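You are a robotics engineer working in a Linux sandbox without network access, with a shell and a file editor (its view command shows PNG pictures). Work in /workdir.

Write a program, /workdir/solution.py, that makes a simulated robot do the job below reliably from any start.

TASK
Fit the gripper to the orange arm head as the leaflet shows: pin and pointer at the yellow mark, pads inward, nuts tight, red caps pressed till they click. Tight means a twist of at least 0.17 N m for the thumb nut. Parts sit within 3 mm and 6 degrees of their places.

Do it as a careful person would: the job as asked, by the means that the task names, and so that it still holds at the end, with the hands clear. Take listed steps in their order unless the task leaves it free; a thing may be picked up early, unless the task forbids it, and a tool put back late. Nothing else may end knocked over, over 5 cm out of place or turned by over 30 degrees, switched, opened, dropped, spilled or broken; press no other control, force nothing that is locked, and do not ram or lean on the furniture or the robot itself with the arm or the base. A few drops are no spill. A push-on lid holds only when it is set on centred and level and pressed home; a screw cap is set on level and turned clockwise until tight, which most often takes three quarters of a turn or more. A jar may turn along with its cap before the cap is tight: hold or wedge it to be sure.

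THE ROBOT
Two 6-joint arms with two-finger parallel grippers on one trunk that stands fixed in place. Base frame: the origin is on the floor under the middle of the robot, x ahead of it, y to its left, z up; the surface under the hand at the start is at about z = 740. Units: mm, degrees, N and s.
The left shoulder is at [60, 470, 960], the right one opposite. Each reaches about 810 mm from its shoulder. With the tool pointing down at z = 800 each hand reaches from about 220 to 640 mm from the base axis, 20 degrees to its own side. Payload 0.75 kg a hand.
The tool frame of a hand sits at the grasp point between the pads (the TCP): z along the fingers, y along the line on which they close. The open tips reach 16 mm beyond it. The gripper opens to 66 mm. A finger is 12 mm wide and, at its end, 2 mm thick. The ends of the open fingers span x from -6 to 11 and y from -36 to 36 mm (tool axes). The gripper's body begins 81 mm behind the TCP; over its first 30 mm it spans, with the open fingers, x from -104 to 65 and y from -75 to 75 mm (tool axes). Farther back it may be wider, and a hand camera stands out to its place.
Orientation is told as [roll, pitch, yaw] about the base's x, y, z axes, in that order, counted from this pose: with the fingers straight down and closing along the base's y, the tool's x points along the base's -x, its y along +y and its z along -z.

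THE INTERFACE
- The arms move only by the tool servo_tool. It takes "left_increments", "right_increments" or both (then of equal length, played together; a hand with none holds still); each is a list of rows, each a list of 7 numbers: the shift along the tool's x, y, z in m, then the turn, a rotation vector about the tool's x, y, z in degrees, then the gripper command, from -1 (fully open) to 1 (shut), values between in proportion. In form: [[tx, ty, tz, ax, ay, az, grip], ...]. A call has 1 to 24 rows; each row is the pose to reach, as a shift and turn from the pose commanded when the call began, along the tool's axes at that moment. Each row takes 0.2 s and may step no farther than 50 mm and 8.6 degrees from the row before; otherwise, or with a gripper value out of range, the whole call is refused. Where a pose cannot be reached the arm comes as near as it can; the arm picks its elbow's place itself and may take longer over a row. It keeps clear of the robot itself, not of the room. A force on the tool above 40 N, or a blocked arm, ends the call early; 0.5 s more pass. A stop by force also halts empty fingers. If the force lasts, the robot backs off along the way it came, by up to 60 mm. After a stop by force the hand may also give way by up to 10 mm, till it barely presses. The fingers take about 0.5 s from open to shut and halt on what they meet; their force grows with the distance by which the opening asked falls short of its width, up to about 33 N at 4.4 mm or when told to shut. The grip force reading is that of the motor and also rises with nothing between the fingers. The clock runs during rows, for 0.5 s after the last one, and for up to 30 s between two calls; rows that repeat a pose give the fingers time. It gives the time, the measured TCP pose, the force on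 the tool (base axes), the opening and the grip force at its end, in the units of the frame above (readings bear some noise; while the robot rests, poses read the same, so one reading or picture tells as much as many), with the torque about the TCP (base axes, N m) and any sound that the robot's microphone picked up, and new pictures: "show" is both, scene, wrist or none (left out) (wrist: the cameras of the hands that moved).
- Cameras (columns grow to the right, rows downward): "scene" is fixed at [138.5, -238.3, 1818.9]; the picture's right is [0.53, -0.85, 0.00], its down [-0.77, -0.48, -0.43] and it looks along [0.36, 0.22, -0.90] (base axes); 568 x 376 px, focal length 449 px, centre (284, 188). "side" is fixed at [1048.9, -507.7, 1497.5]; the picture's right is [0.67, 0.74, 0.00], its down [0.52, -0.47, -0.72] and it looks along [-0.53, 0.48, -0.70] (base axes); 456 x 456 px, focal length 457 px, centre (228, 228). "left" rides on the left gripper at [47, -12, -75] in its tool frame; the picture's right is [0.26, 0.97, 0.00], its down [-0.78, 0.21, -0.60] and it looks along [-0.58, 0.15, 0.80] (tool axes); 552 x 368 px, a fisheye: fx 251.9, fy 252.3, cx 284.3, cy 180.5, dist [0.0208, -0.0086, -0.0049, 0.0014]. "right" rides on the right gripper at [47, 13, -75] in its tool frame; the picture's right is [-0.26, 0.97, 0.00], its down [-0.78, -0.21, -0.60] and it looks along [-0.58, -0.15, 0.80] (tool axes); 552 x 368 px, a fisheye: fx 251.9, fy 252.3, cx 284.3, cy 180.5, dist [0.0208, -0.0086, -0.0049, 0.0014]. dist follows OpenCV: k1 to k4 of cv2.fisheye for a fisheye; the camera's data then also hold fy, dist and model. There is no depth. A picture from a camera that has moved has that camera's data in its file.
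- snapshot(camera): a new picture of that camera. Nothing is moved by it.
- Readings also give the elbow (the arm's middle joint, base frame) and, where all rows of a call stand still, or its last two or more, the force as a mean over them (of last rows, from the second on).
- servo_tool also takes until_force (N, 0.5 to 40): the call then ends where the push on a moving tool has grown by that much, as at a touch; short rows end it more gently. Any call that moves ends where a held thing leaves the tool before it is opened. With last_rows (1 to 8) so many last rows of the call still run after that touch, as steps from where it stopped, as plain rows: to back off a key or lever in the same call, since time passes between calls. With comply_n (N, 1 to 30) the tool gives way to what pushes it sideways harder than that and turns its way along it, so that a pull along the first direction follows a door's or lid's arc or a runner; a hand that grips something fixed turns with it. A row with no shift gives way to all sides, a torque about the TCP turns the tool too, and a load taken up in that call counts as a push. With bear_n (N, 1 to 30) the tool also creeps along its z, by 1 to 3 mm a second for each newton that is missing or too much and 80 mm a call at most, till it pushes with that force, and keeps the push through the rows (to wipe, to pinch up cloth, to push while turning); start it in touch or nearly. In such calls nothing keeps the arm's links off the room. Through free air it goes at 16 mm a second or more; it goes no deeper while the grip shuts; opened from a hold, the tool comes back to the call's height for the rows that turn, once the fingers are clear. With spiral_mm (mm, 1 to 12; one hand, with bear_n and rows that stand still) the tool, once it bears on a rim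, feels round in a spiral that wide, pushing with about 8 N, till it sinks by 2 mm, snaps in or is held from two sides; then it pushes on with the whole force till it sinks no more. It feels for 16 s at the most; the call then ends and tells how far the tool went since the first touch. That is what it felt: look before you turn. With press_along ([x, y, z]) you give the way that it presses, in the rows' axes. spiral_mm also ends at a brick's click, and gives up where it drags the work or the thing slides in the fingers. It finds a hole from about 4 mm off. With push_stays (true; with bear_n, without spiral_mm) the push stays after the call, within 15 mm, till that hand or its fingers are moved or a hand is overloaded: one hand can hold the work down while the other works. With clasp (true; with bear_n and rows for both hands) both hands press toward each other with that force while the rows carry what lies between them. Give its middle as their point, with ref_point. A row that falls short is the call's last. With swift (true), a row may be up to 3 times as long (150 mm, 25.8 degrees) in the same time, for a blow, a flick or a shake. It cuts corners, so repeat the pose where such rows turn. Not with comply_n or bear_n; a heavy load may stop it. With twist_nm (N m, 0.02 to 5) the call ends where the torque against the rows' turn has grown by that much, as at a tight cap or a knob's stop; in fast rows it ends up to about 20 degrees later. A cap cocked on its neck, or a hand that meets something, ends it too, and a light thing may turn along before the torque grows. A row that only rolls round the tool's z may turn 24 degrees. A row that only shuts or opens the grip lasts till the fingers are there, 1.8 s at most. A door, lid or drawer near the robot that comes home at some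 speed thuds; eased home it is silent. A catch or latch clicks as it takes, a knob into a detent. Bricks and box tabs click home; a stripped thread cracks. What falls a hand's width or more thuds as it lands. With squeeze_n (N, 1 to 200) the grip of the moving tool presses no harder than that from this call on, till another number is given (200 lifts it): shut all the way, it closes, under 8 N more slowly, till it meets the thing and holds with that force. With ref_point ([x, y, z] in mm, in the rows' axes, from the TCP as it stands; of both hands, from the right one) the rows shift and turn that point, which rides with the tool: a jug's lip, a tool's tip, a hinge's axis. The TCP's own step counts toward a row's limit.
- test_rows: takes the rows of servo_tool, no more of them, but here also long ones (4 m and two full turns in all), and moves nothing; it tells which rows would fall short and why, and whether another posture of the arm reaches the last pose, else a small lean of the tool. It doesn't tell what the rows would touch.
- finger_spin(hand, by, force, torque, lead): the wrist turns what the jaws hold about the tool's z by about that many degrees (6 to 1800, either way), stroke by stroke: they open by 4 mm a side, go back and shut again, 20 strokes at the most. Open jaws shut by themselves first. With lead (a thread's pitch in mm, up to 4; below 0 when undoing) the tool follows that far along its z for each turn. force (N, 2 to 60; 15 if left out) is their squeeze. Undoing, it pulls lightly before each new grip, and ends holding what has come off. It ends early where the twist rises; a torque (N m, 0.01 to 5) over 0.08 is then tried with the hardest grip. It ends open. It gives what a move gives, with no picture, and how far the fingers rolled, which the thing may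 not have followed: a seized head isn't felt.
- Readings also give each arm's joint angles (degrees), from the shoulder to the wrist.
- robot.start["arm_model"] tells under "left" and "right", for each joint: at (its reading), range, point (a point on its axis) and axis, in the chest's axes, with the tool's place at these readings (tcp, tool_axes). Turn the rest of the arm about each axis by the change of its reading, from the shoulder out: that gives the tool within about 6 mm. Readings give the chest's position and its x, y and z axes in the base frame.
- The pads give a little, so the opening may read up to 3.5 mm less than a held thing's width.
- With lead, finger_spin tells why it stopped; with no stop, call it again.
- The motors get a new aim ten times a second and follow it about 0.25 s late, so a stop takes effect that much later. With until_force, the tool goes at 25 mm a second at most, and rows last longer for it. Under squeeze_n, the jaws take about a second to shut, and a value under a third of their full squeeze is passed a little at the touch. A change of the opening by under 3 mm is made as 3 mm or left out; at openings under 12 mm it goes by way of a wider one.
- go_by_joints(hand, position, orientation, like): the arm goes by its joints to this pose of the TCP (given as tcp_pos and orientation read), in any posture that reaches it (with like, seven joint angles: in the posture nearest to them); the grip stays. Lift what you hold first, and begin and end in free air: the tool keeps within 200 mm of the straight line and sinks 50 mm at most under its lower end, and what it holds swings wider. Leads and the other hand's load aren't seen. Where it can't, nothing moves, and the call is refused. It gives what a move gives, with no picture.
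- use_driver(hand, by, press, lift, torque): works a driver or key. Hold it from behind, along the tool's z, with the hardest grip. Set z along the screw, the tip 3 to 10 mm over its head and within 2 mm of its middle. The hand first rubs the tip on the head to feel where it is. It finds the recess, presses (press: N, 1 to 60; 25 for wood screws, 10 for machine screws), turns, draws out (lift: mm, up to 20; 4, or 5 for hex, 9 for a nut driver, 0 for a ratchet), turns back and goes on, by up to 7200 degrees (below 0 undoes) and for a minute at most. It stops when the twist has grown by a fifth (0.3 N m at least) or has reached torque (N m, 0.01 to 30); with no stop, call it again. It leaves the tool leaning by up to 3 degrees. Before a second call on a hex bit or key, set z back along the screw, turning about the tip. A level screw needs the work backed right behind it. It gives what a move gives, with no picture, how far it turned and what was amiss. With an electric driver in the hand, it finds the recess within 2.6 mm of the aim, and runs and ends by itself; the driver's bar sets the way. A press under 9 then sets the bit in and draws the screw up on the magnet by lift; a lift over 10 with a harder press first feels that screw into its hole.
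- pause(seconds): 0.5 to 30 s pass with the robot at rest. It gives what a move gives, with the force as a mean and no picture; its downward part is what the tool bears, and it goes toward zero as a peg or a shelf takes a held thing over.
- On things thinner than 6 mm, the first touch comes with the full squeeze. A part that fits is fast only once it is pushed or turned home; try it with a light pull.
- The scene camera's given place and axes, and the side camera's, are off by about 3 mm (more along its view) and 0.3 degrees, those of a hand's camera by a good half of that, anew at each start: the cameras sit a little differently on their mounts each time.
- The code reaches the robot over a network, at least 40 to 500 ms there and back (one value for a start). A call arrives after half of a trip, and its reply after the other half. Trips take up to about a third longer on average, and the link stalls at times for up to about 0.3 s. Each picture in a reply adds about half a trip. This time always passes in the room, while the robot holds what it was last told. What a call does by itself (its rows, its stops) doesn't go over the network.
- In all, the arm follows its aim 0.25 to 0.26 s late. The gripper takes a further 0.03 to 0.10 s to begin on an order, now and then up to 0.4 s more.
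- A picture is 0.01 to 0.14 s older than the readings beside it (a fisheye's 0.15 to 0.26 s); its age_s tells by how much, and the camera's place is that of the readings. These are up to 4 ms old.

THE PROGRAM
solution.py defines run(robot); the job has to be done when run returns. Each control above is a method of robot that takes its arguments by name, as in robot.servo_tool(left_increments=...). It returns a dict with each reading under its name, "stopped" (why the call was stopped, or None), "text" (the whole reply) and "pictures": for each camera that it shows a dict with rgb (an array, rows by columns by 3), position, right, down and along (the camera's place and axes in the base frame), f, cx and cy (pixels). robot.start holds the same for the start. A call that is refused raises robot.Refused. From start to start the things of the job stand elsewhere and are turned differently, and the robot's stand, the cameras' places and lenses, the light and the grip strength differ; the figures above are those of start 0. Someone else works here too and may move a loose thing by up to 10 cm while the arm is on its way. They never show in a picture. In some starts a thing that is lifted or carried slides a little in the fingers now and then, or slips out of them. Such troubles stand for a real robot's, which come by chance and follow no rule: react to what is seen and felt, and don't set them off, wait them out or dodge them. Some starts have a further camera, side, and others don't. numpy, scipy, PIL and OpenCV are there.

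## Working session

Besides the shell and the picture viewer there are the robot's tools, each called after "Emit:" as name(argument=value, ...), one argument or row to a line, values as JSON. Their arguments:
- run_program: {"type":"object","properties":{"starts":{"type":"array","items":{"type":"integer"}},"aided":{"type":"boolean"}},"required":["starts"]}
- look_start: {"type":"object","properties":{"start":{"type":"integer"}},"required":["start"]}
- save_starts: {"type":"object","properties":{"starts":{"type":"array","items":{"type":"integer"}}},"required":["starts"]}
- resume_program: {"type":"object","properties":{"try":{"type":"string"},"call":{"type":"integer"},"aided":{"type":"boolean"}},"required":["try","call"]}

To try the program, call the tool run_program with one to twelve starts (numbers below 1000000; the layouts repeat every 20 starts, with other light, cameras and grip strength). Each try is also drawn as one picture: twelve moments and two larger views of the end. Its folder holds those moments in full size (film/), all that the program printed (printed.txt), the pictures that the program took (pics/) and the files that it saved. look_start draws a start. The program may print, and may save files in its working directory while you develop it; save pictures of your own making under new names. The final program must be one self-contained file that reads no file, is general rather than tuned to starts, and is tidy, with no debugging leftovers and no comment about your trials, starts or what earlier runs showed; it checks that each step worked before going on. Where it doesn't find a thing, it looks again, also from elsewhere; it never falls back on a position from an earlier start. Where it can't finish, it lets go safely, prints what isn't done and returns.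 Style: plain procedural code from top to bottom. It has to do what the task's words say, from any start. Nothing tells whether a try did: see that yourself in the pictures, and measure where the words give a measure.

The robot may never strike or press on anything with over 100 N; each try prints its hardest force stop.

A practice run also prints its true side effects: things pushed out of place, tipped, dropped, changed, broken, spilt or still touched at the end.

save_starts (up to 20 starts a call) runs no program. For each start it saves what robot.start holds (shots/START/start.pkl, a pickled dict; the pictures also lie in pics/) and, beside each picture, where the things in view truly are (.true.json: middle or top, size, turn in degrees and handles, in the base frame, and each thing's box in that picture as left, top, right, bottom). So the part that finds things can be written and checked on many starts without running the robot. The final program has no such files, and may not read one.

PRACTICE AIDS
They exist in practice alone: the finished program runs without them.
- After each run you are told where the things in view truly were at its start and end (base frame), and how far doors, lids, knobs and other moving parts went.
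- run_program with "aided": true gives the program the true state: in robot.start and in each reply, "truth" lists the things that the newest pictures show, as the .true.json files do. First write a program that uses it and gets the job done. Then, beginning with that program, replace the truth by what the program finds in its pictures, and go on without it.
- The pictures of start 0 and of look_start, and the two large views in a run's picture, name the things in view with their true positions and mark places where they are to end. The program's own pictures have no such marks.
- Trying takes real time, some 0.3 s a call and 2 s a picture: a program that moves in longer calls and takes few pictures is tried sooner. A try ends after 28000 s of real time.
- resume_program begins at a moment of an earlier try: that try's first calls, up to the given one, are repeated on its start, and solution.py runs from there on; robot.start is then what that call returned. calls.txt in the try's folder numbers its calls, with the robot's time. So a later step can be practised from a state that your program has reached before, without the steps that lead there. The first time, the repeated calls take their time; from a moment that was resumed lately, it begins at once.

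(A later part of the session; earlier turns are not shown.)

View /workdir/view/a.png

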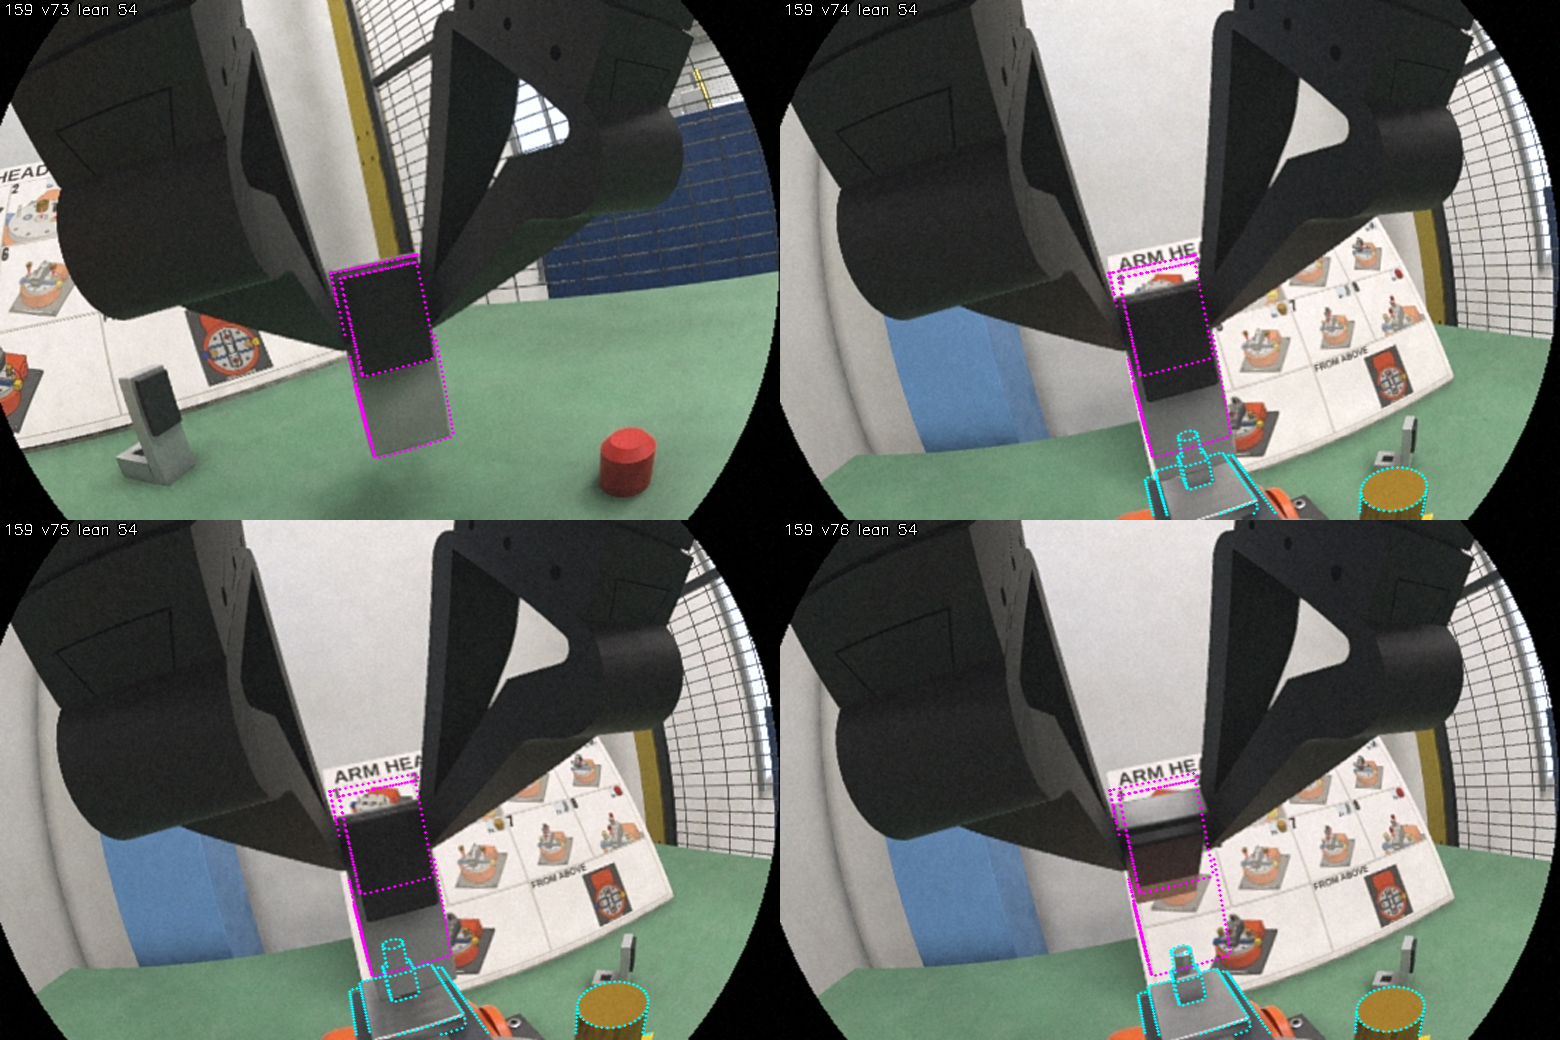

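```bash
cd /workdir && ls && wc -l src/*.py && cp -r src src_027 && cat b.sh && cat src/a_geometry.py src/b_shapes.py
```

```text
__pycache__
an1.py
b.sh
c1.py
c2.py
c3.py
c4.py
c5.py
dev.py
drops.pkl
dv.py
e1.py
e1.txt
e2.py
e3.py
e4.py
e5.py
e6.py
e7.py
e8.py
exp
g1.py
g10.py
g2.py
g3.py
g4.py
g5.py
g6.py
g7.py
g8.py
g9.py
geo.py
head.pkl
headposes.pkl
heads.pkl
inhand.pkl
j1.py
j2.py
j3.py
j4.py
k1.py
k2.py
k3.py
l1.py
lib.py
m1.py
m1a.txt
m1b.txt
m2.py
m3.py
mk.py
mk2.py
mont.py
o1.py
p1.py
p2.py
p3.py
p4.py
p5.py
pics
plot.py
q1.py
q2.py
q3.py
q4.py
q5.py
r1.py
runs
s1.py
s2.py
s3.py
s4.py
shots
solution.py
src
src_022
src_025
start0
sub.py
v1.py
v2.py
v3.py
v4.py
v5.py
v6.py
view
x1.py
x2.py
x3.py
x4.py
x5.py
x6.py
x7.py
y1.py
y2.py
y3.py
y4.py
y5.py
y6.py
y7.py
y8.py
y9.py
  123 src/a_geometry.py
  228 src/b_shapes.py
  330 src/c_vision.py
  363 src/d_motion.py
  211 src/e_plan.py
  525 src/f_job.py
 1780 total
#!/bin/bash
cd /workdir; cat src/*.py > lib.py; if [ -n "$1" ]; then cat lib.py exp/tail.py exp/blob.py exp/$1.py > solution.py; else cp lib.py solution.py; fi; python -m py_compile solution.py
"""Fit the gripper kit to the orange arm head, in the order of the leaflet.

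Units are mm, degrees and N. A pose is a 4 x 4 matrix. The parts are found with the scene camera and measured with the
hand cameras, by fitting models of their shapes to the pictures. Each arm is first calibrated on the head's flange.
"""
import itertools
import re

import cv2
import numpy as np
from scipy.optimize import least_squares
from scipy.sparse import csr_matrix
from scipy.sparse.csgraph import dijkstra
from scipy.spatial import ConvexHull
from scipy.spatial.transform import Rotation

inv, norm = np.linalg.inv, np.linalg.norm


class Trouble(Exception):
    """A step did not work."""


# ---------------------------------------------------------------- poses and the arms' geometry

def pose(shift=(0, 0, 0), turn=(0, 0, 0)):
    T = np.eye(4)
    T[:3, :3] = cv2.Rodrigues(np.radians(np.array(turn, float)))[0]
    T[:3, 3] = shift
    return T


def twist(T):
    """The shift and the turn of a pose, as six numbers."""
    return np.r_[T[:3, 3], Rotation.from_matrix(T[:3, :3]).as_rotvec(degrees=True)]


def upright(x, y, z, yaw=0.0):
    return pose((x, y, z), (0, 0, yaw))


def raised(T, height):
    return pose((0, 0, height)) @ T


def carried(T, points):
    return np.asarray(points, float) @ T[:3, :3].T + T[:3, 3]


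def yaw_of(T):
    return np.degrees(np.arctan2(T[1, 0] - T[0, 1], T[0, 0] + T[1, 1]))


def tilt_of(T):
    return np.degrees(np.arccos(np.clip(T[2, 2], -1, 1)))


HANDS = ("left", "right")
SIDE = {"left": 1, "right": -1}
UPPER_ARM, FOREARM, HAND_LENGTH = np.hypot(59.5, 300), 300.05, 199.8
ELBOW_BEND = np.degrees(np.arctan2(59.5, 300))
JOINT_LOW = np.array([-168, -98, 9, -167, 7, -167])  # the joints' ranges, less what their readings may be off
JOINT_HIGH = np.array([168, 68, 170, 167, 118, 167])
DOWN = pose(turn=(0, 180, 0))
TIP = pose((5, 0, 15.5))  # the point between the fingertips, in the tool frame
OFF_CENTRE = -0.8  # where the fingers meet, along the tool's y


def shoulder(hand):
    return np.array([60, 470 * SIDE[hand], 960.0])


def links(hand, q):
    """The frames of the six joints and of the tool at these joint angles."""
    s = -SIDE[hand]
    frames = [pose(shoulder(hand), (0, 0, s * q[0]))]
    for shift, turn in (((0, 0, 0), (0, q[1], 0)), ((59.5, 0, 300), (0, q[2], 0)), ((0, 0, FOREARM), (0, 0, s * q[3])),
                        ((0, 0, 0), (0, q[4], 0)), ((0, 0, 0), (0, 0, s * q[5])), ((0, 0, HAND_LENGTH), (0, 0, 0))):
        frames.append(frames[-1] @ pose(shift, turn))
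    return frames


def forward(hand, q):
    return links(hand, q)[-1]


def jacobian(hand, q, point=None):
    """How a point of the tool shifts (mm) and the tool turns (degrees), in base axes, for a degree of each joint."""
    frames, s = links(hand, q), -SIDE[hand]
    point = frames[-1][:3, 3] if point is None else point
    axes = np.array([s * F[:3, 2] if i in (0, 3, 5) else F[:3, 1] for i, F in enumerate(frames[:6])])
    return np.c_[np.radians(np.cross(axes, [point - F[:3, 3] for F in frames[:6]])), axes].T


def difference(goal, T):
    """The shift and the turn, in base axes, that take T to the goal."""
    return np.r_[goal[:3, 3] - T[:3, 3], twist(goal @ inv(T))[3:]]


def wrist_reach(hand, T):
    """The way from the shoulder to the wrist for this tool pose, or for each of a stack of poses."""
    return T[..., :3, 3] - HAND_LENGTH * T[..., :3, 2] - shoulder(hand)


def backward(hand, T):
    """The joint angles for this tool pose, or for each of a stack of poses."""
    s, (x, y, z) = -SIDE[hand], wrist_reach(hand, T).T
    bend = np.arccos(np.clip((x * x + y * y + z * z - UPPER_ARM ** 2 - FOREARM ** 2) / (2 * UPPER_ARM * FOREARM), -1, 1))
    heading = np.arctan2(y, x)
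    rise = np.arctan2(np.hypot(x, y), z) - np.arctan2(FOREARM * np.sin(bend), UPPER_ARM + FOREARM * np.cos(bend))
    ch, sh, cp, sp = np.cos(heading), np.sin(heading), np.cos(rise + bend), np.sin(rise + bend)
    forearm = np.array([[ch * cp, sh * cp, -sp], [-sh, ch, 0 * sh], [ch * sp, sh * sp, cp]])
    M = np.einsum("ij...,...jk->ik...", forearm, T[..., :3, :3])
    q = [s * heading, rise, bend, s * np.arctan2(M[1, 2], M[0, 2]), np.arccos(np.clip(M[2, 2], -1, 1)),
         s * np.arctan2(M[2, 1], -M[2, 0])]
    return np.degrees(q).T + [0, -ELBOW_BEND, ELBOW_BEND, 0, 0, 0]


def tool_at(point, yaw=0.0, lean=0.0):
    """The tool pose with the fingertips at this point, leant about the closing line so that they point towards yaw."""
    return pose(point, (0, 0, yaw)) @ pose(turn=(0, -lean, 0)) @ DOWN @ inv(TIP)


# ---------------------------------------------------------------- shapes
# A model is a list of convex solids. Each has a colour for its top and one for its sides (None: no sure colour), and
# tells which of its edges show in a picture: t(op), b(ottom), v(ertical), and f(ar) for an end that faces away.

COLOURS = ("table", "grey", "dark", "yellow", "red", "orange", "blue", "hole", "lit", "shade")


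def slab(outline, z0, z1, top=None, side=None, edges="tbv"):
    corners = np.array(outline, float)
    along = np.roll(corners, -1, 0) - corners
    out = np.c_[along[:, 1], -along[:, 0]] / norm(along, axis=1)[:, None]
    planes = np.r_[np.c_[out, np.zeros(len(out)), -(out * corners).sum(1)], [[0, 0, -1, z0], [0, 0, 1, -z1]]]
    centre = corners.mean(0)
    return dict(corners=corners, planes=planes, centre=centre, radius=norm(corners - centre, axis=1).max(),
                z=(z0, z1), colours=(side, top), edges=edges)


def block(x0, x1, y0, y1, z0, z1, *looks):
    return slab([(x0, y0), (x1, y0), (x1, y1), (x0, y1)], z0, z1, *looks)


def strip(length, width, corner, z0, z1, *looks):
    x, y = length / 2, width / 2
    half = [(x, corner - y), (x, y - corner), (x - corner, y), (corner - x, y)]
    return slab(half + [(-a, -b) for a, b in half], z0, z1, *looks)


def rod(x, y, radius, z0, z1, top=None, side=None, edges="tbv"):
    return dict(centre=np.array([x, y], float), radius=radius, z=(z0, z1), colours=(side, top), edges=edges)


def spot(x, y, radius, z, colour=None):
    return rod(x, y, radius, z - 0.01, z + 0.03 - radius / 1000, colour, None, "t")


def spot_below(radius, z):
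    return rod(0, 0, radius, z - 0.03, z, None, None, "b")


def placed(model, T):
    """The model as it stands upright at this pose."""
    flat, solids = upright(*T[:3, 3], yaw_of(T)), []
    for s in model:
        rest = (s["z"][0] + T[2, 3], s["z"][1] + T[2, 3], s["colours"][1], s["colours"][0], s["edges"])
        if "corners" in s:
            solids.append(slab(s["corners"] @ flat[:2, :2].T + flat[:2, 3], *rest))
        else:
            solids.append(rod(*(flat[:2, :2] @ s["centre"] + flat[:2, 3]), s["radius"], *rest))
    return solids


TABLE_Z, FLANGE_Z = 740.0, 840.0
GROUNDS = dict(table=TABLE_Z, dark=750.0, orange=816.0, grey=FLANGE_Z, blue=852.0)  # where a part may rest, by colour
STUD_Y, PIN_Y, POST_X = 60.0, 35.0, 43.3
ROBOT_STAND = dict(block(-300, 160, -640, 640, 0, 835), margin=12)

# The head's origin is the middle of the flange's face; the yellow mark lies towards -y.
HEAD = [block(-107, 170, -108, 108, -100, -90, "dark", None, ""), rod(0, 0, 90, -90, -22, "orange", "orange", ""),
        block(60, 140, -66, 66, -90, -24, "orange", "orange", ""), block(140, 168, -25, 25, -90, -35, None, None, ""),
        rod(0, 0, 76, -22, 0, "grey", None, "t"), spot(0, 0, 14.6, 0),
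        block(-12.6, 12.6, -98.7, -75, -19, -3, "yellow", "yellow"), block(-12.6, 12.6, 75, 98.7, -19, -3, "blue", "blue"),
        spot(0, -PIN_Y, 11.4, 0, "yellow"), spot(0, -PIN_Y, 7.2, 0), spot(0, PIN_Y, 11.4, 0, "blue"), spot(0, PIN_Y, 7.2, 0),
        rod(0, -STUD_Y, 4, 0, 37, None, None, "tbv"), rod(0, STUD_Y, 4, 0, 37, None, None, "tbv")]

# A part's origin is the middle of its underside. The plate's pin hole and the body's pointer lie towards +x, the
# finger's pad towards -y.
CARRIAGE = [block(-15, 15, -24, 14.7, 42.2, 47.5, "grey"), block(-5, 5, -5, 5, 47.5, 58.5, "grey"),
            rod(0, 0, 3.6, 58.5, 68.4, None, None, "tv")]
MODELS = {
    "pin": [rod(0, 0, 6, 1.2, 23.8, "dark", "dark", "fv"), rod(0, 0, 5, 23.8, 25, None, "dark", "t"),
            rod(0, 0, 5, 0, 1.2, None, None, "b")],
    "ring": [rod(0, 0, 14, 1.2, 24, "yellow", "yellow"), spot(0, 0, 9, 24.4, "hole"), spot_below(9, 0.8)],
    "plate": [strip(147.6, 50, 8, 0, 12, "blue", "blue"), spot(0, 0, 15.3, 12), spot(PIN_Y, 0, 7.4, 12, "hole"),
              spot(STUD_Y, 0, 5.3, 12, "hole"), spot(-STUD_Y, 0, 5.3, 12, "hole")],
    "body": [block(-20, 20, -62, 62, 0.5, 42.2, "dark", "dark"), strip(148, 32, 6.4, 0, 8, "grey"),
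             slab([(74, -9.4), (86.5, 0), (74, 9.4)], 0, 8, "yellow", "yellow"),
             block(-8, 8, -19.3, 19.3, 42, 42.6, "grey", None, "t"), block(-14, 14, -68, -62, 6, 18, None, None, ""),
             spot(STUD_Y, 0, 4.8, 8), spot(-STUD_Y, 0, 4.8, 8)]
    + placed(CARRIAGE, upright(0, POST_X, 0)) + placed(CARRIAGE, upright(0, -POST_X, 0, 180)),
    "washer": [rod(0, 0, 11, 0.5, 8.5, "grey"), spot(0, 0, 4.5, 8.9, "hole")],
    "nut": [rod(0, 0, 12.15, 10.2, 24.2, "lit", "yellow"), rod(0, 0, 9, 0, 10.2, None, None, "bv"), spot_below(4.3, 0)],
    "finger": [block(-12, 12, -15.3, 12, 0, 12, "grey"), block(-12, 12, -24, -15.3, 0, 54.8, "grey"),
               block(-10, 10, -28, -24, 27, 53, "dark", "dark"), block(-5.5, 5.5, -5.5, 5.5, -0.03, 12.03, "hole", "hole", "tb")],
    "cap": [rod(0, 0, 9, 0, 13.9, "red", "red"), rod(0, 0, 6.3, 13.9, 17, "red", "red", "t"), spot_below(4.2, 0),
            rod(0, 0, 2.8, -0.06, 0, None, "shade", ""), rod(0, 0, 2.6, 17, 17.03, "lit", None, "")],
}
ROUND = ("pin", "ring", "washer", "nut", "cap")
REVERSIBLE = ("pin", "ring")  # the same either way up

# The ways in which a part that has fallen may lie, besides upright.
FALLEN = {"pin": [pose((0, 0, 6), (0, 90, 0))], "ring": [pose((0, 0, 14), (0, 90, 0))],
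          "nut": [pose((0, 0, 12), (0, 90, 0)), pose((0, 0, 24), (0, 180, 0))],
          "cap": [pose((0, 0, 9), (0, 90, 0)), pose((0, 0, 17), (0, 180, 0))],
          "finger": [pose((0, 0, 12), (0, 90, 0)), pose((0, 0, 12), (0, -90, 0)), pose((0, 0, 23.7), (81.6, 0, 0)),
                     pose((0, 0, 16.6), (-122.5, 0, 0))]}
FALLEN_MODELS = dict(MODELS, nut=[dict(s, colours=("yellow", "yellow")) for s in MODELS["nut"][:2]] + MODELS["nut"][2:])

# One of the robot's fingers, as sections along the tool's z: z, x from, x to, and how far its inner and outer faces
# stand outside the opening.
JAW = np.array([[15.5, 0.6, 9.9, 0, 1.5], [0, -5, 12.9, 1.6, 7.1], [-20, -12.5, 16.6, 3.8, 17], [-38, -19.6, 20.1, 5.8, 25],
                [-46, -24, 30, 6.7, 26], [-58, -27, 31, 8, 27], [-62, -27, 18, 8, 27], [-84, -20, 18, 8, 27]])


def jaw_corners(section, opening, side):
    z, x0, x1, inner, outer = section
    return np.array([[x, side * (opening / 2 + y), z] for x, y in ((x0, inner), (x1, inner), (x1, outer), (x0, outer))])


def jaw_solids(opening):
    """Both fingers in the tool frame, a little oversize, as what they hide in a hand camera's picture."""
    hulls = [ConvexHull(np.concatenate([jaw_corners(s, opening, side) for s in part]))
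             for side in (1, -1) for part in (JAW[:4], JAW[3:7], JAW[6:])]
    return [dict(planes=hull.equations - [0, 0, 0, 0.9]) for hull in hulls]


def extent(model):
    """The middle of a model and the radius of a ball round it."""
    low = np.min([np.r_[s["corners"].min(0) if "corners" in s else s["centre"] - s["radius"], s["z"][0]] for s in model], 0)
    high = np.max([np.r_[s["corners"].max(0) if "corners" in s else s["centre"] + s["radius"], s["z"][1]] for s in model], 0)
    return (low + high) / 2, np.hypot((high - low)[:2].max(), high[2] - low[2]) / 2


def within(model, low, high):
    """The solids that may reach into the box between these corners."""
    return [s for s in model if s["z"][1] > low[2] and low[0] - s["radius"] < s["centre"][0] < high[0] + s["radius"]
            and low[1] - s["radius"] < s["centre"][1] < high[1] + s["radius"]]


def cast(model, origin, rays):
    """For each ray: how far it goes before it meets the model, and the index of the colour there (-1: none sure)."""
    nearest, colour = np.full(len(rays), np.inf), np.full(len(rays), -1)
    rays = np.where(abs(rays) < 1e-9, 1e-9, rays)
    for s in model:
        if "planes" in s:
            slope = s["planes"][:, :3] @ rays.T
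            t = -(s["planes"] @ np.r_[origin, 1])[:, None] / slope
            enter, leave = np.where(slope < 0, t, 0).max(0), np.where(slope > 0, t, np.inf).min(0)
        else:
            d, a = origin[:2] - s["centre"], rays[:, 0] ** 2 + rays[:, 1] ** 2
            mid = -(rays[:, :2] @ d) / a
            half = np.sqrt(np.maximum(mid ** 2 - (d @ d - s["radius"] ** 2) / a, 0))
            t = (np.array(s["z"])[:, None] - origin[2]) / rays[:, 2]
            enter, leave = np.maximum(np.maximum(mid - half, t.min(0)), 0), np.minimum(mid + half, t.max(0))
        hit = (enter < leave) & (enter < nearest)
        nearest[hit] = enter[hit]
        if "colours" in s:
            side, top = (COLOURS.index(c) if c else -1 for c in s["colours"])
            colour[hit] = np.where(origin[2] + enter[hit] * rays[hit, 2] > s["z"][1] - 1e-3, top, side)
    return nearest, colour


def edge_points(model, eye, spacing):
    """Points along the model's edges as seen from the eye, and the edges' directions there."""
    points, directions, lines = [], [], []
    for s in model:
        z0, z1 = s["z"]
        levels = [z for flag, z, far in (("b", z0, eye[2] > z0), ("t", z1, eye[2] < z1))
                  if flag in s["edges"] or far and "f" in s["edges"]]
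        if "corners" in s:
            posts = s["corners"]
            lines += [((*a, z), (*b, z)) for z in levels for a, b in zip(posts, np.roll(posts, -1, 0))]
        else:
            count = max(12, int(2 * np.pi * s["radius"] / spacing))
            angles = np.arange(count) * 2 * np.pi / count
            out = np.c_[np.cos(angles), np.sin(angles)]
            for z in levels:
                points.append(np.c_[s["centre"] + s["radius"] * out, np.full(count, z)])
                directions.append(np.c_[-out[:, 1], out[:, 0], np.zeros(count)])
            d = eye[:2] - s["centre"]
            grazing = np.arctan2(d[1], d[0]) + np.arccos(min(1, s["radius"] / norm(d))) * np.array([1, -1])
            posts = s["centre"] + s["radius"] * np.c_[np.cos(grazing), np.sin(grazing)]
        if "v" in s["edges"]:
            lines += [((*a, z0), (*a, z1)) for a in posts]
    for a, b in np.array(lines):
        count = max(2, int(norm(b - a) / spacing))
        points.append(a + np.outer((np.arange(count) + 0.7) / (count + 0.4), b - a))
        directions.append(np.tile((b - a) / norm(b - a), (count, 1)))
    return np.concatenate(points), np.concatenate(directions)


OUTLINES = {kind: edge_points([dict(s, edges="tbv") for s in model], np.array([1e3, 0, 0]), 8)[0] for kind, model in MODELS.items()}
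MIDDLES = {kind: extent(model)[0] * [0, 1, 1] for kind, model in MODELS.items()}
SIZES = {kind: extent(model)[1] for kind, model in MODELS.items()}


def model_of(kind, T):
    return MODELS[kind] if T[2, 2] > 0.9 else FALLEN_MODELS[kind]


def middle_of(kind, T):
    return carried(T, MIDDLES[kind])


def spun(kind, T, angle):
    """The pose of a part after a turn about the vertical through its middle."""
    pivot = pose(middle_of(kind, T))
    return pivot @ pose(turn=(0, 0, angle)) @ inv(pivot) @ T


def resting(kind, rest, place):
    """The pose of a part that rests in this way with its middle over this place."""
    return pose(place - middle_of(kind, rest) * [1, 1, 0]) @ rest


def spins_freely(kind, T):
    return kind in ROUND and abs(T[2, 2]) > 0.9


def solids_of(kind, T):
    """The room that a part takes up at this pose."""
    if T[2, 2] > 0.98:
        return placed(MODELS[kind], T)
    points = carried(T, OUTLINES[kind])
    return [slab(points[ConvexHull(points[:, :2]).vertices, :2], points[:, 2].min(), points[:, 2].max())]


def distances(model, points):
    """How far each point stays outside the model's solids, taken as columns that reach down to the table."""
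    least = np.full(len(points), np.inf)
    for s in model:
        if "planes" in s:
            beside = (s["planes"][:-2, :2] @ points[:, :2].T + s["planes"][:-2, 3:]).max(0)
        else:
            beside = norm(points[:, :2] - s["centre"], axis=1) - s["radius"]
        least = np.minimum(least, np.maximum(beside, points[:, 2] - s["z"][1]) - s.get("margin", 0))
    return least
```

```bash
cd /workdir && cat src/c_vision.py
```

```text
# ---------------------------------------------------------------- pictures
# A view holds a picture, its camera's lens and pose, a map for each colour, and the robot's fingers in front of it.

def ramp(value, low, high):
    return np.clip((value - low) / (high - low), 0, 1)


def table_colour(rgb):
    """The colour of the green table in this picture, or None where too little of it shows."""
    pixels = rgb[::2, ::2].reshape(-1, 3).astype(np.float32)
    green = (pixels[:, 1] > 1.07 * pixels[:, 0]) & (pixels[:, 1] > 1.07 * pixels[:, 2]) & (pixels[:, 1] > 50)
    return np.median(pixels[green], 0) if green.mean() > 0.04 else None


def colour_maps(smooth, table):
    """How well each pixel goes with each of the colours, after balancing the picture on the table's green."""
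    balanced = smooth * np.float32([117, 150, 122] / table)
    bright = balanced.max(2) / 150
    r, g, b = np.log(balanced + 8).transpose(2, 0, 1)
    green, warm = ramp(g - (r + b) / 2, 0.09, 0.17), (r - b) / 2
    plain = 1 - ramp(abs(warm), 0.1, 0.22)
    table = green * plain * ramp(bright, 0.25, 0.45)
    dark = np.maximum((1 - table) * plain * ramp(bright, 0.95, 0.6), ramp(bright, 0.42, 0.28))
    yellow = ramp(g - b, 0.22, 0.45) * ramp(warm, 0.08, 0.2) * ramp(r - g, 0.65, 0.45)
    red, shade = ramp(r - g, 0.2, 0.55) * ramp(g - b, 0.45, 0.25), ramp(bright, 0.85, 0.6)
    return np.dstack([table, (1 - green) * plain * ramp(bright, 0.4, 0.65), dark, yellow, red,
                      ramp(r - g, 0.35, 0.55) * ramp(g - b, 0.15, 0.35), ramp(-warm, 0.15, 0.3),
                      np.maximum.reduce([table, dark, shade]), np.maximum(yellow, red) * (1 - shade), shade])


def camera_pose(picture):
    T = pose(picture["position"])
    T[:3, :3] = Rotation.from_matrix(np.transpose([picture[axis] for axis in ("right", "down", "along")])).as_matrix()
    return T


def make_view(picture, camera, table):
    smooth = cv2.GaussianBlur(picture["rgb"].astype(np.float32), (0, 0), 0.6)
    return dict(lens=picture, pose=camera, smooth=smooth, maps=colour_maps(smooth, table), jaws=[], tool=np.eye(4))


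def pixels_of(view, points):
    lens, (x, y, z) = view["lens"], carried(inv(view["pose"]), points).T
    if lens.get("model") != "fisheye":
        z = np.maximum(z, 1e-6)
        return np.c_[lens["cx"] - 0.5 + lens["f"] * x / z, lens["cy"] - 0.5 + lens["f"] * y / z]
    off_axis = np.maximum(np.hypot(x, y), 1e-9)
    angle = np.minimum(np.arctan2(off_axis, z), 1.5)
    scale = angle * np.polyval([*lens["dist"][::-1], 1], angle ** 2) / off_axis
    return np.c_[lens["cx"] + lens["f"] * scale * x, lens["cy"] + lens["fy"] * scale * y]


def sample(image, pixels):
    """The image's values at a grid of pixel positions."""
    pixels = np.clip(pixels, -9, 9999).astype(np.float32)
    return cv2.remap(image, pixels[..., 0], pixels[..., 1], cv2.INTER_LINEAR)


def shown(view, points, others=(), depth=0.0):
    """Which points lie in the picture and are not hidden by the fingers or the other solids (up to depth behind them)."""
    eye, lens, pixels = view["pose"][:3, 3], view["lens"], pixels_of(view, points)
    seen = ((pixels > 3) & (pixels < np.array(view["smooth"].shape[1::-1]) - 4)).all(1)
    if view["jaws"]:
        seen &= np.hypot(pixels[:, 0] - lens["cx"], pixels[:, 1] - lens["cy"]) < 1.05 * lens["f"]
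    rays, to_tool = points[seen] - eye, inv(view["tool"])
    rays *= 1 + (depth - 0.5) / norm(rays, axis=1)[:, None]
    ends = np.r_[[eye], eye + rays]
    seen[seen] = ((cast(within(others, ends.min(0), ends.max(0)), eye, rays)[0] > 1)
                  & (cast(view["jaws"], carried(to_tool, eye), rays @ to_tool[:3, :3].T)[0] > 1))
    return seen


def best_of(options):
    return max(options, key=lambda option: option[0])


def score_colours(maps, known, colour, body):
    """How well an image of colour indices goes with the colour maps, for each shift. Only known cells count."""
    misfit, weight, total = 0, 0, 0
    for index in np.unique(colour[colour >= 0]):
        mask = (colour == index).astype(np.float32)
        agree = cv2.matchTemplate(maps[..., index] * known, mask / mask.sum(), cv2.TM_CCORR)
        share, say = 1 if known.all() else cv2.matchTemplate(known, mask / mask.sum(), cv2.TM_CCORR), mask.sum() ** 0.4
        misfit = misfit + say * share * np.log(0.04 + 0.96 * np.clip(agree / (share + 1e-3), 0, 1))
        weight, total = weight + say * share, total + say
    inside = 1 if known.all() else cv2.matchTemplate(known, np.float32(body / body.sum()), cv2.TM_CCORR)
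    return np.exp(misfit / (weight + 1e-3 * total)) * np.clip(0.85 + 0.15 * inside, 0, 1) * ramp(inside, 0.05, 0.45)


def match_colours(view, model, T, reach, others=(), ground="table", turns=(0,)):
    """Slide the model's image by up to reach mm over the picture, at each of these turns about the vertical.

    With a ground, the model rests on a level surface of that colour. Gives the best score (0 to 1) and the pose there.
    """
    middle, radius = extent(model)
    eye, target = view["pose"][:3, 3], carried(T, middle)
    line = (target - eye) / norm(target - eye)
    across = np.cross(line, view["pose"][:3, 1])
    across = np.array([across, np.cross(line, across)]) / norm(across)
    cell = min(radius / 13, 3.0)
    inner, slide = int(radius * 1.15 / cell) + 4, int(np.ceil(reach / cell))
    steps = np.arange(-inner - slide, inner + slide + 1) * cell
    grid = target + steps[:, None, None] * across[1] + steps[None, :, None] * across[0]
    points, size, core = grid.reshape(-1, 3), len(steps), slice(slide, len(steps) - slide)
    others = [s for s in others if not ground or s["z"][1] > GROUNDS[ground] + 3]
    known = shown(view, points, others, 3 * radius if ground else 0).reshape(size, size).astype(np.float32)
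    maps, options = sample(view["maps"], pixels_of(view, points).reshape(size, size, 2)), []
    for turn in turns:
        turned = pose(target, (0, 0, turn)) @ pose(-target) @ T
        depth, colour = cast(model, carried(inv(turned), eye), (grid[core, core].reshape(-1, 3) - eye) @ turned[:3, :3])
        body, colour = np.isfinite(depth).reshape(2 * inner + 1, -1).astype(np.uint8), colour.reshape(2 * inner + 1, -1)
        if ground:
            colour[(cv2.dilate(body, np.ones((7, 7))) > 0) & (body == 0)] = COLOURS.index(ground)
        scores = score_colours(maps, known, colour, body)
        row, column = np.unravel_index(scores.argmax(), scores.shape)
        ray = grid[inner + row, inner + column] - eye
        ray *= (target[2] - eye[2]) / min(ray[2], -1e-3) if ground else norm(target - eye) / norm(ray)
        options.append((float(scores[row, column]), pose(eye + ray - target) @ turned))
    return best_of(options)


def nearest_edges(view, pixels, normals, width):
    """For each pixel: how far along its normal the likeliest edge lies, and how clear that edge is (0 to 1)."""
    steps = np.arange(-int(5 * width + 3), int(5 * width + 3) + 1) * 0.5
    profile = sample(view["smooth"], pixels[:, None] + normals[:, None] * steps[:, None])
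    slope = norm(profile[:, 2:] - profile[:, :-2], axis=2)
    before, here, after, steps = slope[:, :-2], slope[:, 1:-1], slope[:, 2:], steps[2:-2]
    clear = here ** 2 / (here ** 2 + 64) * (here > before) * (here >= after)
    best = np.arange(len(pixels)), (clear * np.exp(-0.5 * (steps / width) ** 2)).argmax(1)
    fine = 0.25 * (before - after)[best] / np.minimum((before - 2 * here + after)[best], -1e-6)
    return steps[best[1]] + np.clip(fine, -0.5, 0.5), clear[best]


def fit_edges(view, model, T, spread, widths=(3, 2, 1.5, 1), others=(), pivot=None):
    """Move the model till its edges lie on the picture's. Spread tells how unsure its pose is, in the pivot's frame.

    Gives the share of its edges that were found, the pose, and what the picture tells about it (an information matrix).
    """
    pivot = T if pivot is None else pivot
    local, eye, x = inv(pivot) @ T, view["pose"][:3, 3], np.zeros(6)
    prior = np.diag(1 / np.array(spread, float) ** 2)
    for width in widths:
        now = pivot @ pose(x[:3], x[3:]) @ local
        own_eye = carried(inv(now), eye)
        points, directions = edge_points(model, own_eye, 3 * norm(own_eye) / view["lens"]["f"])
        rays = points - own_eye
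        seen = (cast(model, own_eye, rays)[0] > 1 - 0.5 / norm(rays, axis=1)) & shown(view, carried(now, points), others)
        if seen.sum() < 8:
            return 0.0, T, np.zeros((6, 6))
        points, directions = points[seen], directions[seen]
        pixels = pixels_of(view, carried(now, points))
        normals = (pixels_of(view, carried(now, points + 0.1 * directions)) - pixels)[:, ::-1] * [-1, 1]
        normals /= norm(normals, axis=1)[:, None] + 1e-9
        miss, clear = nearest_edges(view, pixels, normals, width)
        moved = [pixels_of(view, carried(pivot @ pose(y[:3], y[3:]) @ local, points)) for y in x + 0.01 * np.eye(6)]
        slope, step = ((np.array(moved) - pixels) * normals).sum(2).T / 0.01, np.zeros(6)
        for _ in range(8):
            weight = clear / (1 + ((miss - slope @ step) / (0.6 * width)) ** 2) ** 2
            information = slope.T @ (weight[:, None] * slope)
            step = np.linalg.solve(information + prior, slope.T @ (weight * miss) - prior @ x)
        x += step
    found = (ramp(clear, 0.1, 0.5) * ramp(abs(miss - slope @ step), 1.4, 0.7)).mean()
    return float(found), pivot @ pose(x[:3], x[3:]) @ local, information


# ---------------------------------------------------------------- finding things on the table

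MAP_CELL = 2.0
MAP_X, MAP_Y = np.meshgrid(np.arange(170, 900, MAP_CELL), np.arange(-640, 640, MAP_CELL), indexing="ij")
MAIN_COLOUR = dict(pin="dark", ring="yellow", plate="blue", body="grey", washer="grey", nut="yellow", finger="grey", cap="red")
LOOK_ALIKE = dict(plate=(0, 180), body=(0, 180), finger=(0, 45, -45, 90, -90, 180))  # turns that are easily mixed up


def map_points(mask, z):
    return np.c_[MAP_X[mask], MAP_Y[mask], np.full(mask.sum(), z)]


def from_above(view, z, others=()):
    """The colour maps on a level plane, and where that plane is in sight."""
    points = map_points(np.ones(MAP_X.shape, bool), z)
    seen = shown(view, points, others) & (distances(others, points - [0, 0, 20]) > 6)
    return sample(view["maps"], pixels_of(view, points).reshape(*MAP_X.shape, 2)), seen.reshape(MAP_X.shape)


def patches(mask):
    """The connected patches of a map, largest first, each as a mask."""
    _, labels, stats, _ = cv2.connectedComponentsWithStats(mask.astype(np.uint8))
    return [labels == i + 1 for i in np.argsort(-stats[1:, cv2.CC_STAT_AREA]) if stats[i + 1, cv2.CC_STAT_AREA] >= 12]


def disc(size):
    return cv2.getStructuringElement(cv2.MORPH_ELLIPSE, (int(size / MAP_CELL) | 1,) * 2)


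def opened(mask, size):
    return cv2.morphologyEx(mask.astype(np.uint8), cv2.MORPH_OPEN, disc(size)) > 0


def grown(mask, size):
    return cv2.dilate(mask.astype(np.uint8), disc(2 * size)) > 0


def find_head(view):
    """The score and the pose of the arm head in a view from afar."""
    maps, seen = from_above(view, FLANGE_Z - 20)
    best = (0.0, None)
    for patch in patches(opened((maps[..., COLOURS.index("orange")] > 0.5) & seen, 8))[:2]:
        for yaw in range(0, 360, 20):
            guess = upright(MAP_X[patch].mean(), MAP_Y[patch].mean(), FLANGE_Z, yaw) @ pose((-50, 0, 0))
            best = max(best, match_colours(view, HEAD, guess, 70, ground=None), key=lambda match: match[0])
    if best[1] is None:
        return best
    eye, line = view["pose"][:3, 3], best[1][:3, 3] - view["pose"][:3, 3]
    level = upright(*(eye + line * (FLANGE_Z - eye[2]) / line[2]), yaw_of(best[1]))
    score, T = max((match_colours(view, HEAD, level @ pose(turn=(0, 0, turn)), 9, ground=None)
                    for turn in range(-12, 13, 4)), key=lambda match: match[0])
    return score, fit_edges(view, HEAD, upright(*T[:2, 3], FLANGE_Z, yaw_of(T)), (5, 5, 0.1, 0.01, 0.01, 4), (2, 1.5, 1))[1]


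def distance_to(mask):
    return MAP_CELL * cv2.distanceTransform((~mask).astype(np.uint8), cv2.DIST_L2, 5)


def map_table(views, head):
    """A map of the distance to the table's edge, and the walls: the leaflet's stand and what lies beyond the table.

    Walls are wide patches that no view shows green. They rise in steps, each given as its top and the distance to it.
    """
    bare, seen, table = np.zeros((3, *MAP_X.shape), bool)
    for view in views:
        maps, in_sight = from_above(view, TABLE_Z, head)
        bare, seen = bare | opened(in_sight & (maps[..., 0] > 0.6), 14), seen | in_sight
    cv2.fillConvexPoly(table.view(np.uint8), cv2.convexHull(cv2.findNonZero(opened(bare, 40).view(np.uint8))), 1)
    behind = np.maximum.accumulate(opened(seen & ~bare & (MAP_X > 340), 136), 0)
    widened = cv2.dilate(behind.astype(np.uint8), np.ones((1, 41))) > 0
    return distance_to(~table), [(TABLE_Z + top, distance_to(behind & np.pad(widened, ((cells, 0), (0, 0)))[:len(behind)]))
                                 for cells, top in ((0, 80), (15, 160), (35, 280))]


def on_map(grid, points):
    cells = ((points[:, :2] - [MAP_X[0, 0], MAP_Y[0, 0]]) / MAP_CELL + 0.5).astype(int)
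    return grid[tuple(np.clip(cells, 0, np.array(grid.shape) - 1).T)]


def share_shown(view, kind, T, others):
    return shown(view, carried(T, OUTLINES[kind]) + [0, 0, 2], others).mean()


def measure_part(view, kind, T, others, ground="table"):
    """Fit a part that rests on this ground at about this pose. Gives a score and its pose."""
    model, free, fits = model_of(kind, T), spins_freely(kind, T), []
    slid = match_colours(view, model, T, 10, others, ground, (0,) if free else (-14, -7, 0, 7, 14))[1]
    for start in [slid] if norm((slid - T)[:3, 3]) < 3 else [slid, T]:
        spread = (4, 4, 0.6, 0.01, 0.01, 0.01 if free else 8)
        found, fit, _ = fit_edges(view, model, start, spread, (4, 3, 2, 1.5, 1), others, pose(middle_of(kind, start)))
        fits.append((np.sqrt(found * match_colours(view, model, fit, 1, others, ground)[0]), fit))
    return best_of(fits)


def may_be(kind, patch, maps):
    """Whether a patch on the map shows enough of this part's colour."""
    return maps[patch, COLOURS.index(MAIN_COLOUR[kind])].sum() * MAP_CELL ** 2 > 0.08 * SIZES[kind] ** 2


def explain_patch(view, patch, maps, kinds, others):
    """The upright part that explains most of a patch, as (score, kind, pose, the cells that it covers), or None."""
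    cells, eye, options = map_points(patch, TABLE_Z + 6), view["pose"][:3, 3], []
    (x, y), radius = cv2.minEnclosingCircle(np.float32(cells[:, :2]))
    for kind in [kind for kind in kinds if may_be(kind, patch, maps) and radius > 0.3 * SIZES[kind]]:
        reach = min(max(radius - SIZES[kind], 0), 80) + 0.6 * SIZES[kind] + 4
        score, T = match_colours(view, MODELS[kind], upright(x, y, TABLE_Z), reach, others,
                                 turns=(0,) if kind in ROUND else range(0, 360, 20))
        if score > 0.5:
            score, T = best_of(measure_part(view, kind, spun(kind, T, turn), others) for turn in LOOK_ALIKE.get(kind, (0,)))
            covered = patch.copy()
            covered[patch] = np.isfinite(cast(placed(MODELS[kind], T), eye, cells - eye)[0])
            if score > 0.62 and covered.sum() * MAP_CELL ** 2 > 0.3 * SIZES[kind] ** 2:
                options.append((score, kind, T, covered))
    return max(options, key=lambda option: option[0] * option[3].sum() ** 0.12, default=None)


def sighting(view, kind, T, score, others, ground="table"):
    """A loose part as this view shows it. It is the surer the nearer it is and the more of it shows."""
    sure = score * (0.5 + 0.5 * share_shown(view, kind, T, others)) * (1 - norm(T[:3, 3] - view["pose"][:3, 3]) / 2500)
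    return dict(kind=kind, pose=T, ground=ground, sure=sure, fresh=True)


def find_parts(view, kinds, others, area):
    """The parts of these kinds that stand upright on this area of the table in a hand camera's view."""
    maps, seen = from_above(view, TABLE_Z + 6, others)
    parts, waiting = [], patches(opened((maps[..., 0] < 0.5) & seen & area, 5))
    while waiting:
        patch = waiting.pop()
        best = explain_patch(view, patch, maps, kinds, others)
        if best:
            score, kind, T, covered = best
            parts.append(sighting(view, kind, T, score, others))
            waiting += patches(opened(patch & ~grown(covered, 7), 7))
    return parts


def tell_rest(views, kind, place, others, ground):
    """How a part that has fallen rests at about this place, judged from all these views. Gives a score and its pose."""
    rests = [resting(kind, rest, (*place[:2], GROUNDS[ground])) for rest in [np.eye(4)] + FALLEN.get(kind, [])]
    options = [(0.0, spun(kind, T, turn)) for T in rests for turn in ((0,) if spins_freely(kind, T) else range(0, 360, 30))]
    for view in views:
        fits = [(score, *measure_part(view, kind, T, others, ground)) for score, T in options]
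        options = sorted(((before + score, T) for before, score, T in fits), key=lambda option: -option[0])[:14]
    return options[0][0] / len(views), options[0][1]


def find_fallen(view, kind, solids, area):
    """Parts of this kind that rest in any way, on this area of the table or on the head, beside the known solids."""
    eye, parts = view["pose"][:3, 3], []
    for ground, level in GROUNDS.items():
        bare = area.copy() if ground == "table" else np.hypot(MAP_X - solids[1]["centre"][0], MAP_Y - solids[1]["centre"][1]) < 200
        rays = map_points(bare, level) - eye
        depth, colour = cast(solids, eye, rays)
        bare[bare] = depth > 1 if ground == "table" else (colour == COLOURS.index(ground)) & (abs(depth - 1) * -rays[:, 2] < 3)
        maps, seen = from_above(view, level)
        for patch in patches(opened(~grown(~bare, 3) & seen & (maps[..., COLOURS.index(ground)] < 0.5), 5)):
            cells = map_points(patch, level)
            if may_be(kind, patch, maps) and np.ptp(cells, axis=0).max() < 3.5 * SIZES[kind]:
                place = cells.mean(0) + (eye - cells.mean(0)) * min(0.5 * SIZES[kind], 14) / (eye[2] - level)
                score, T = tell_rest([view], kind, place, solids, ground)
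                if score > 0.6:
                    parts.append(sighting(view, kind, T, score, solids, ground))
    return parts
```

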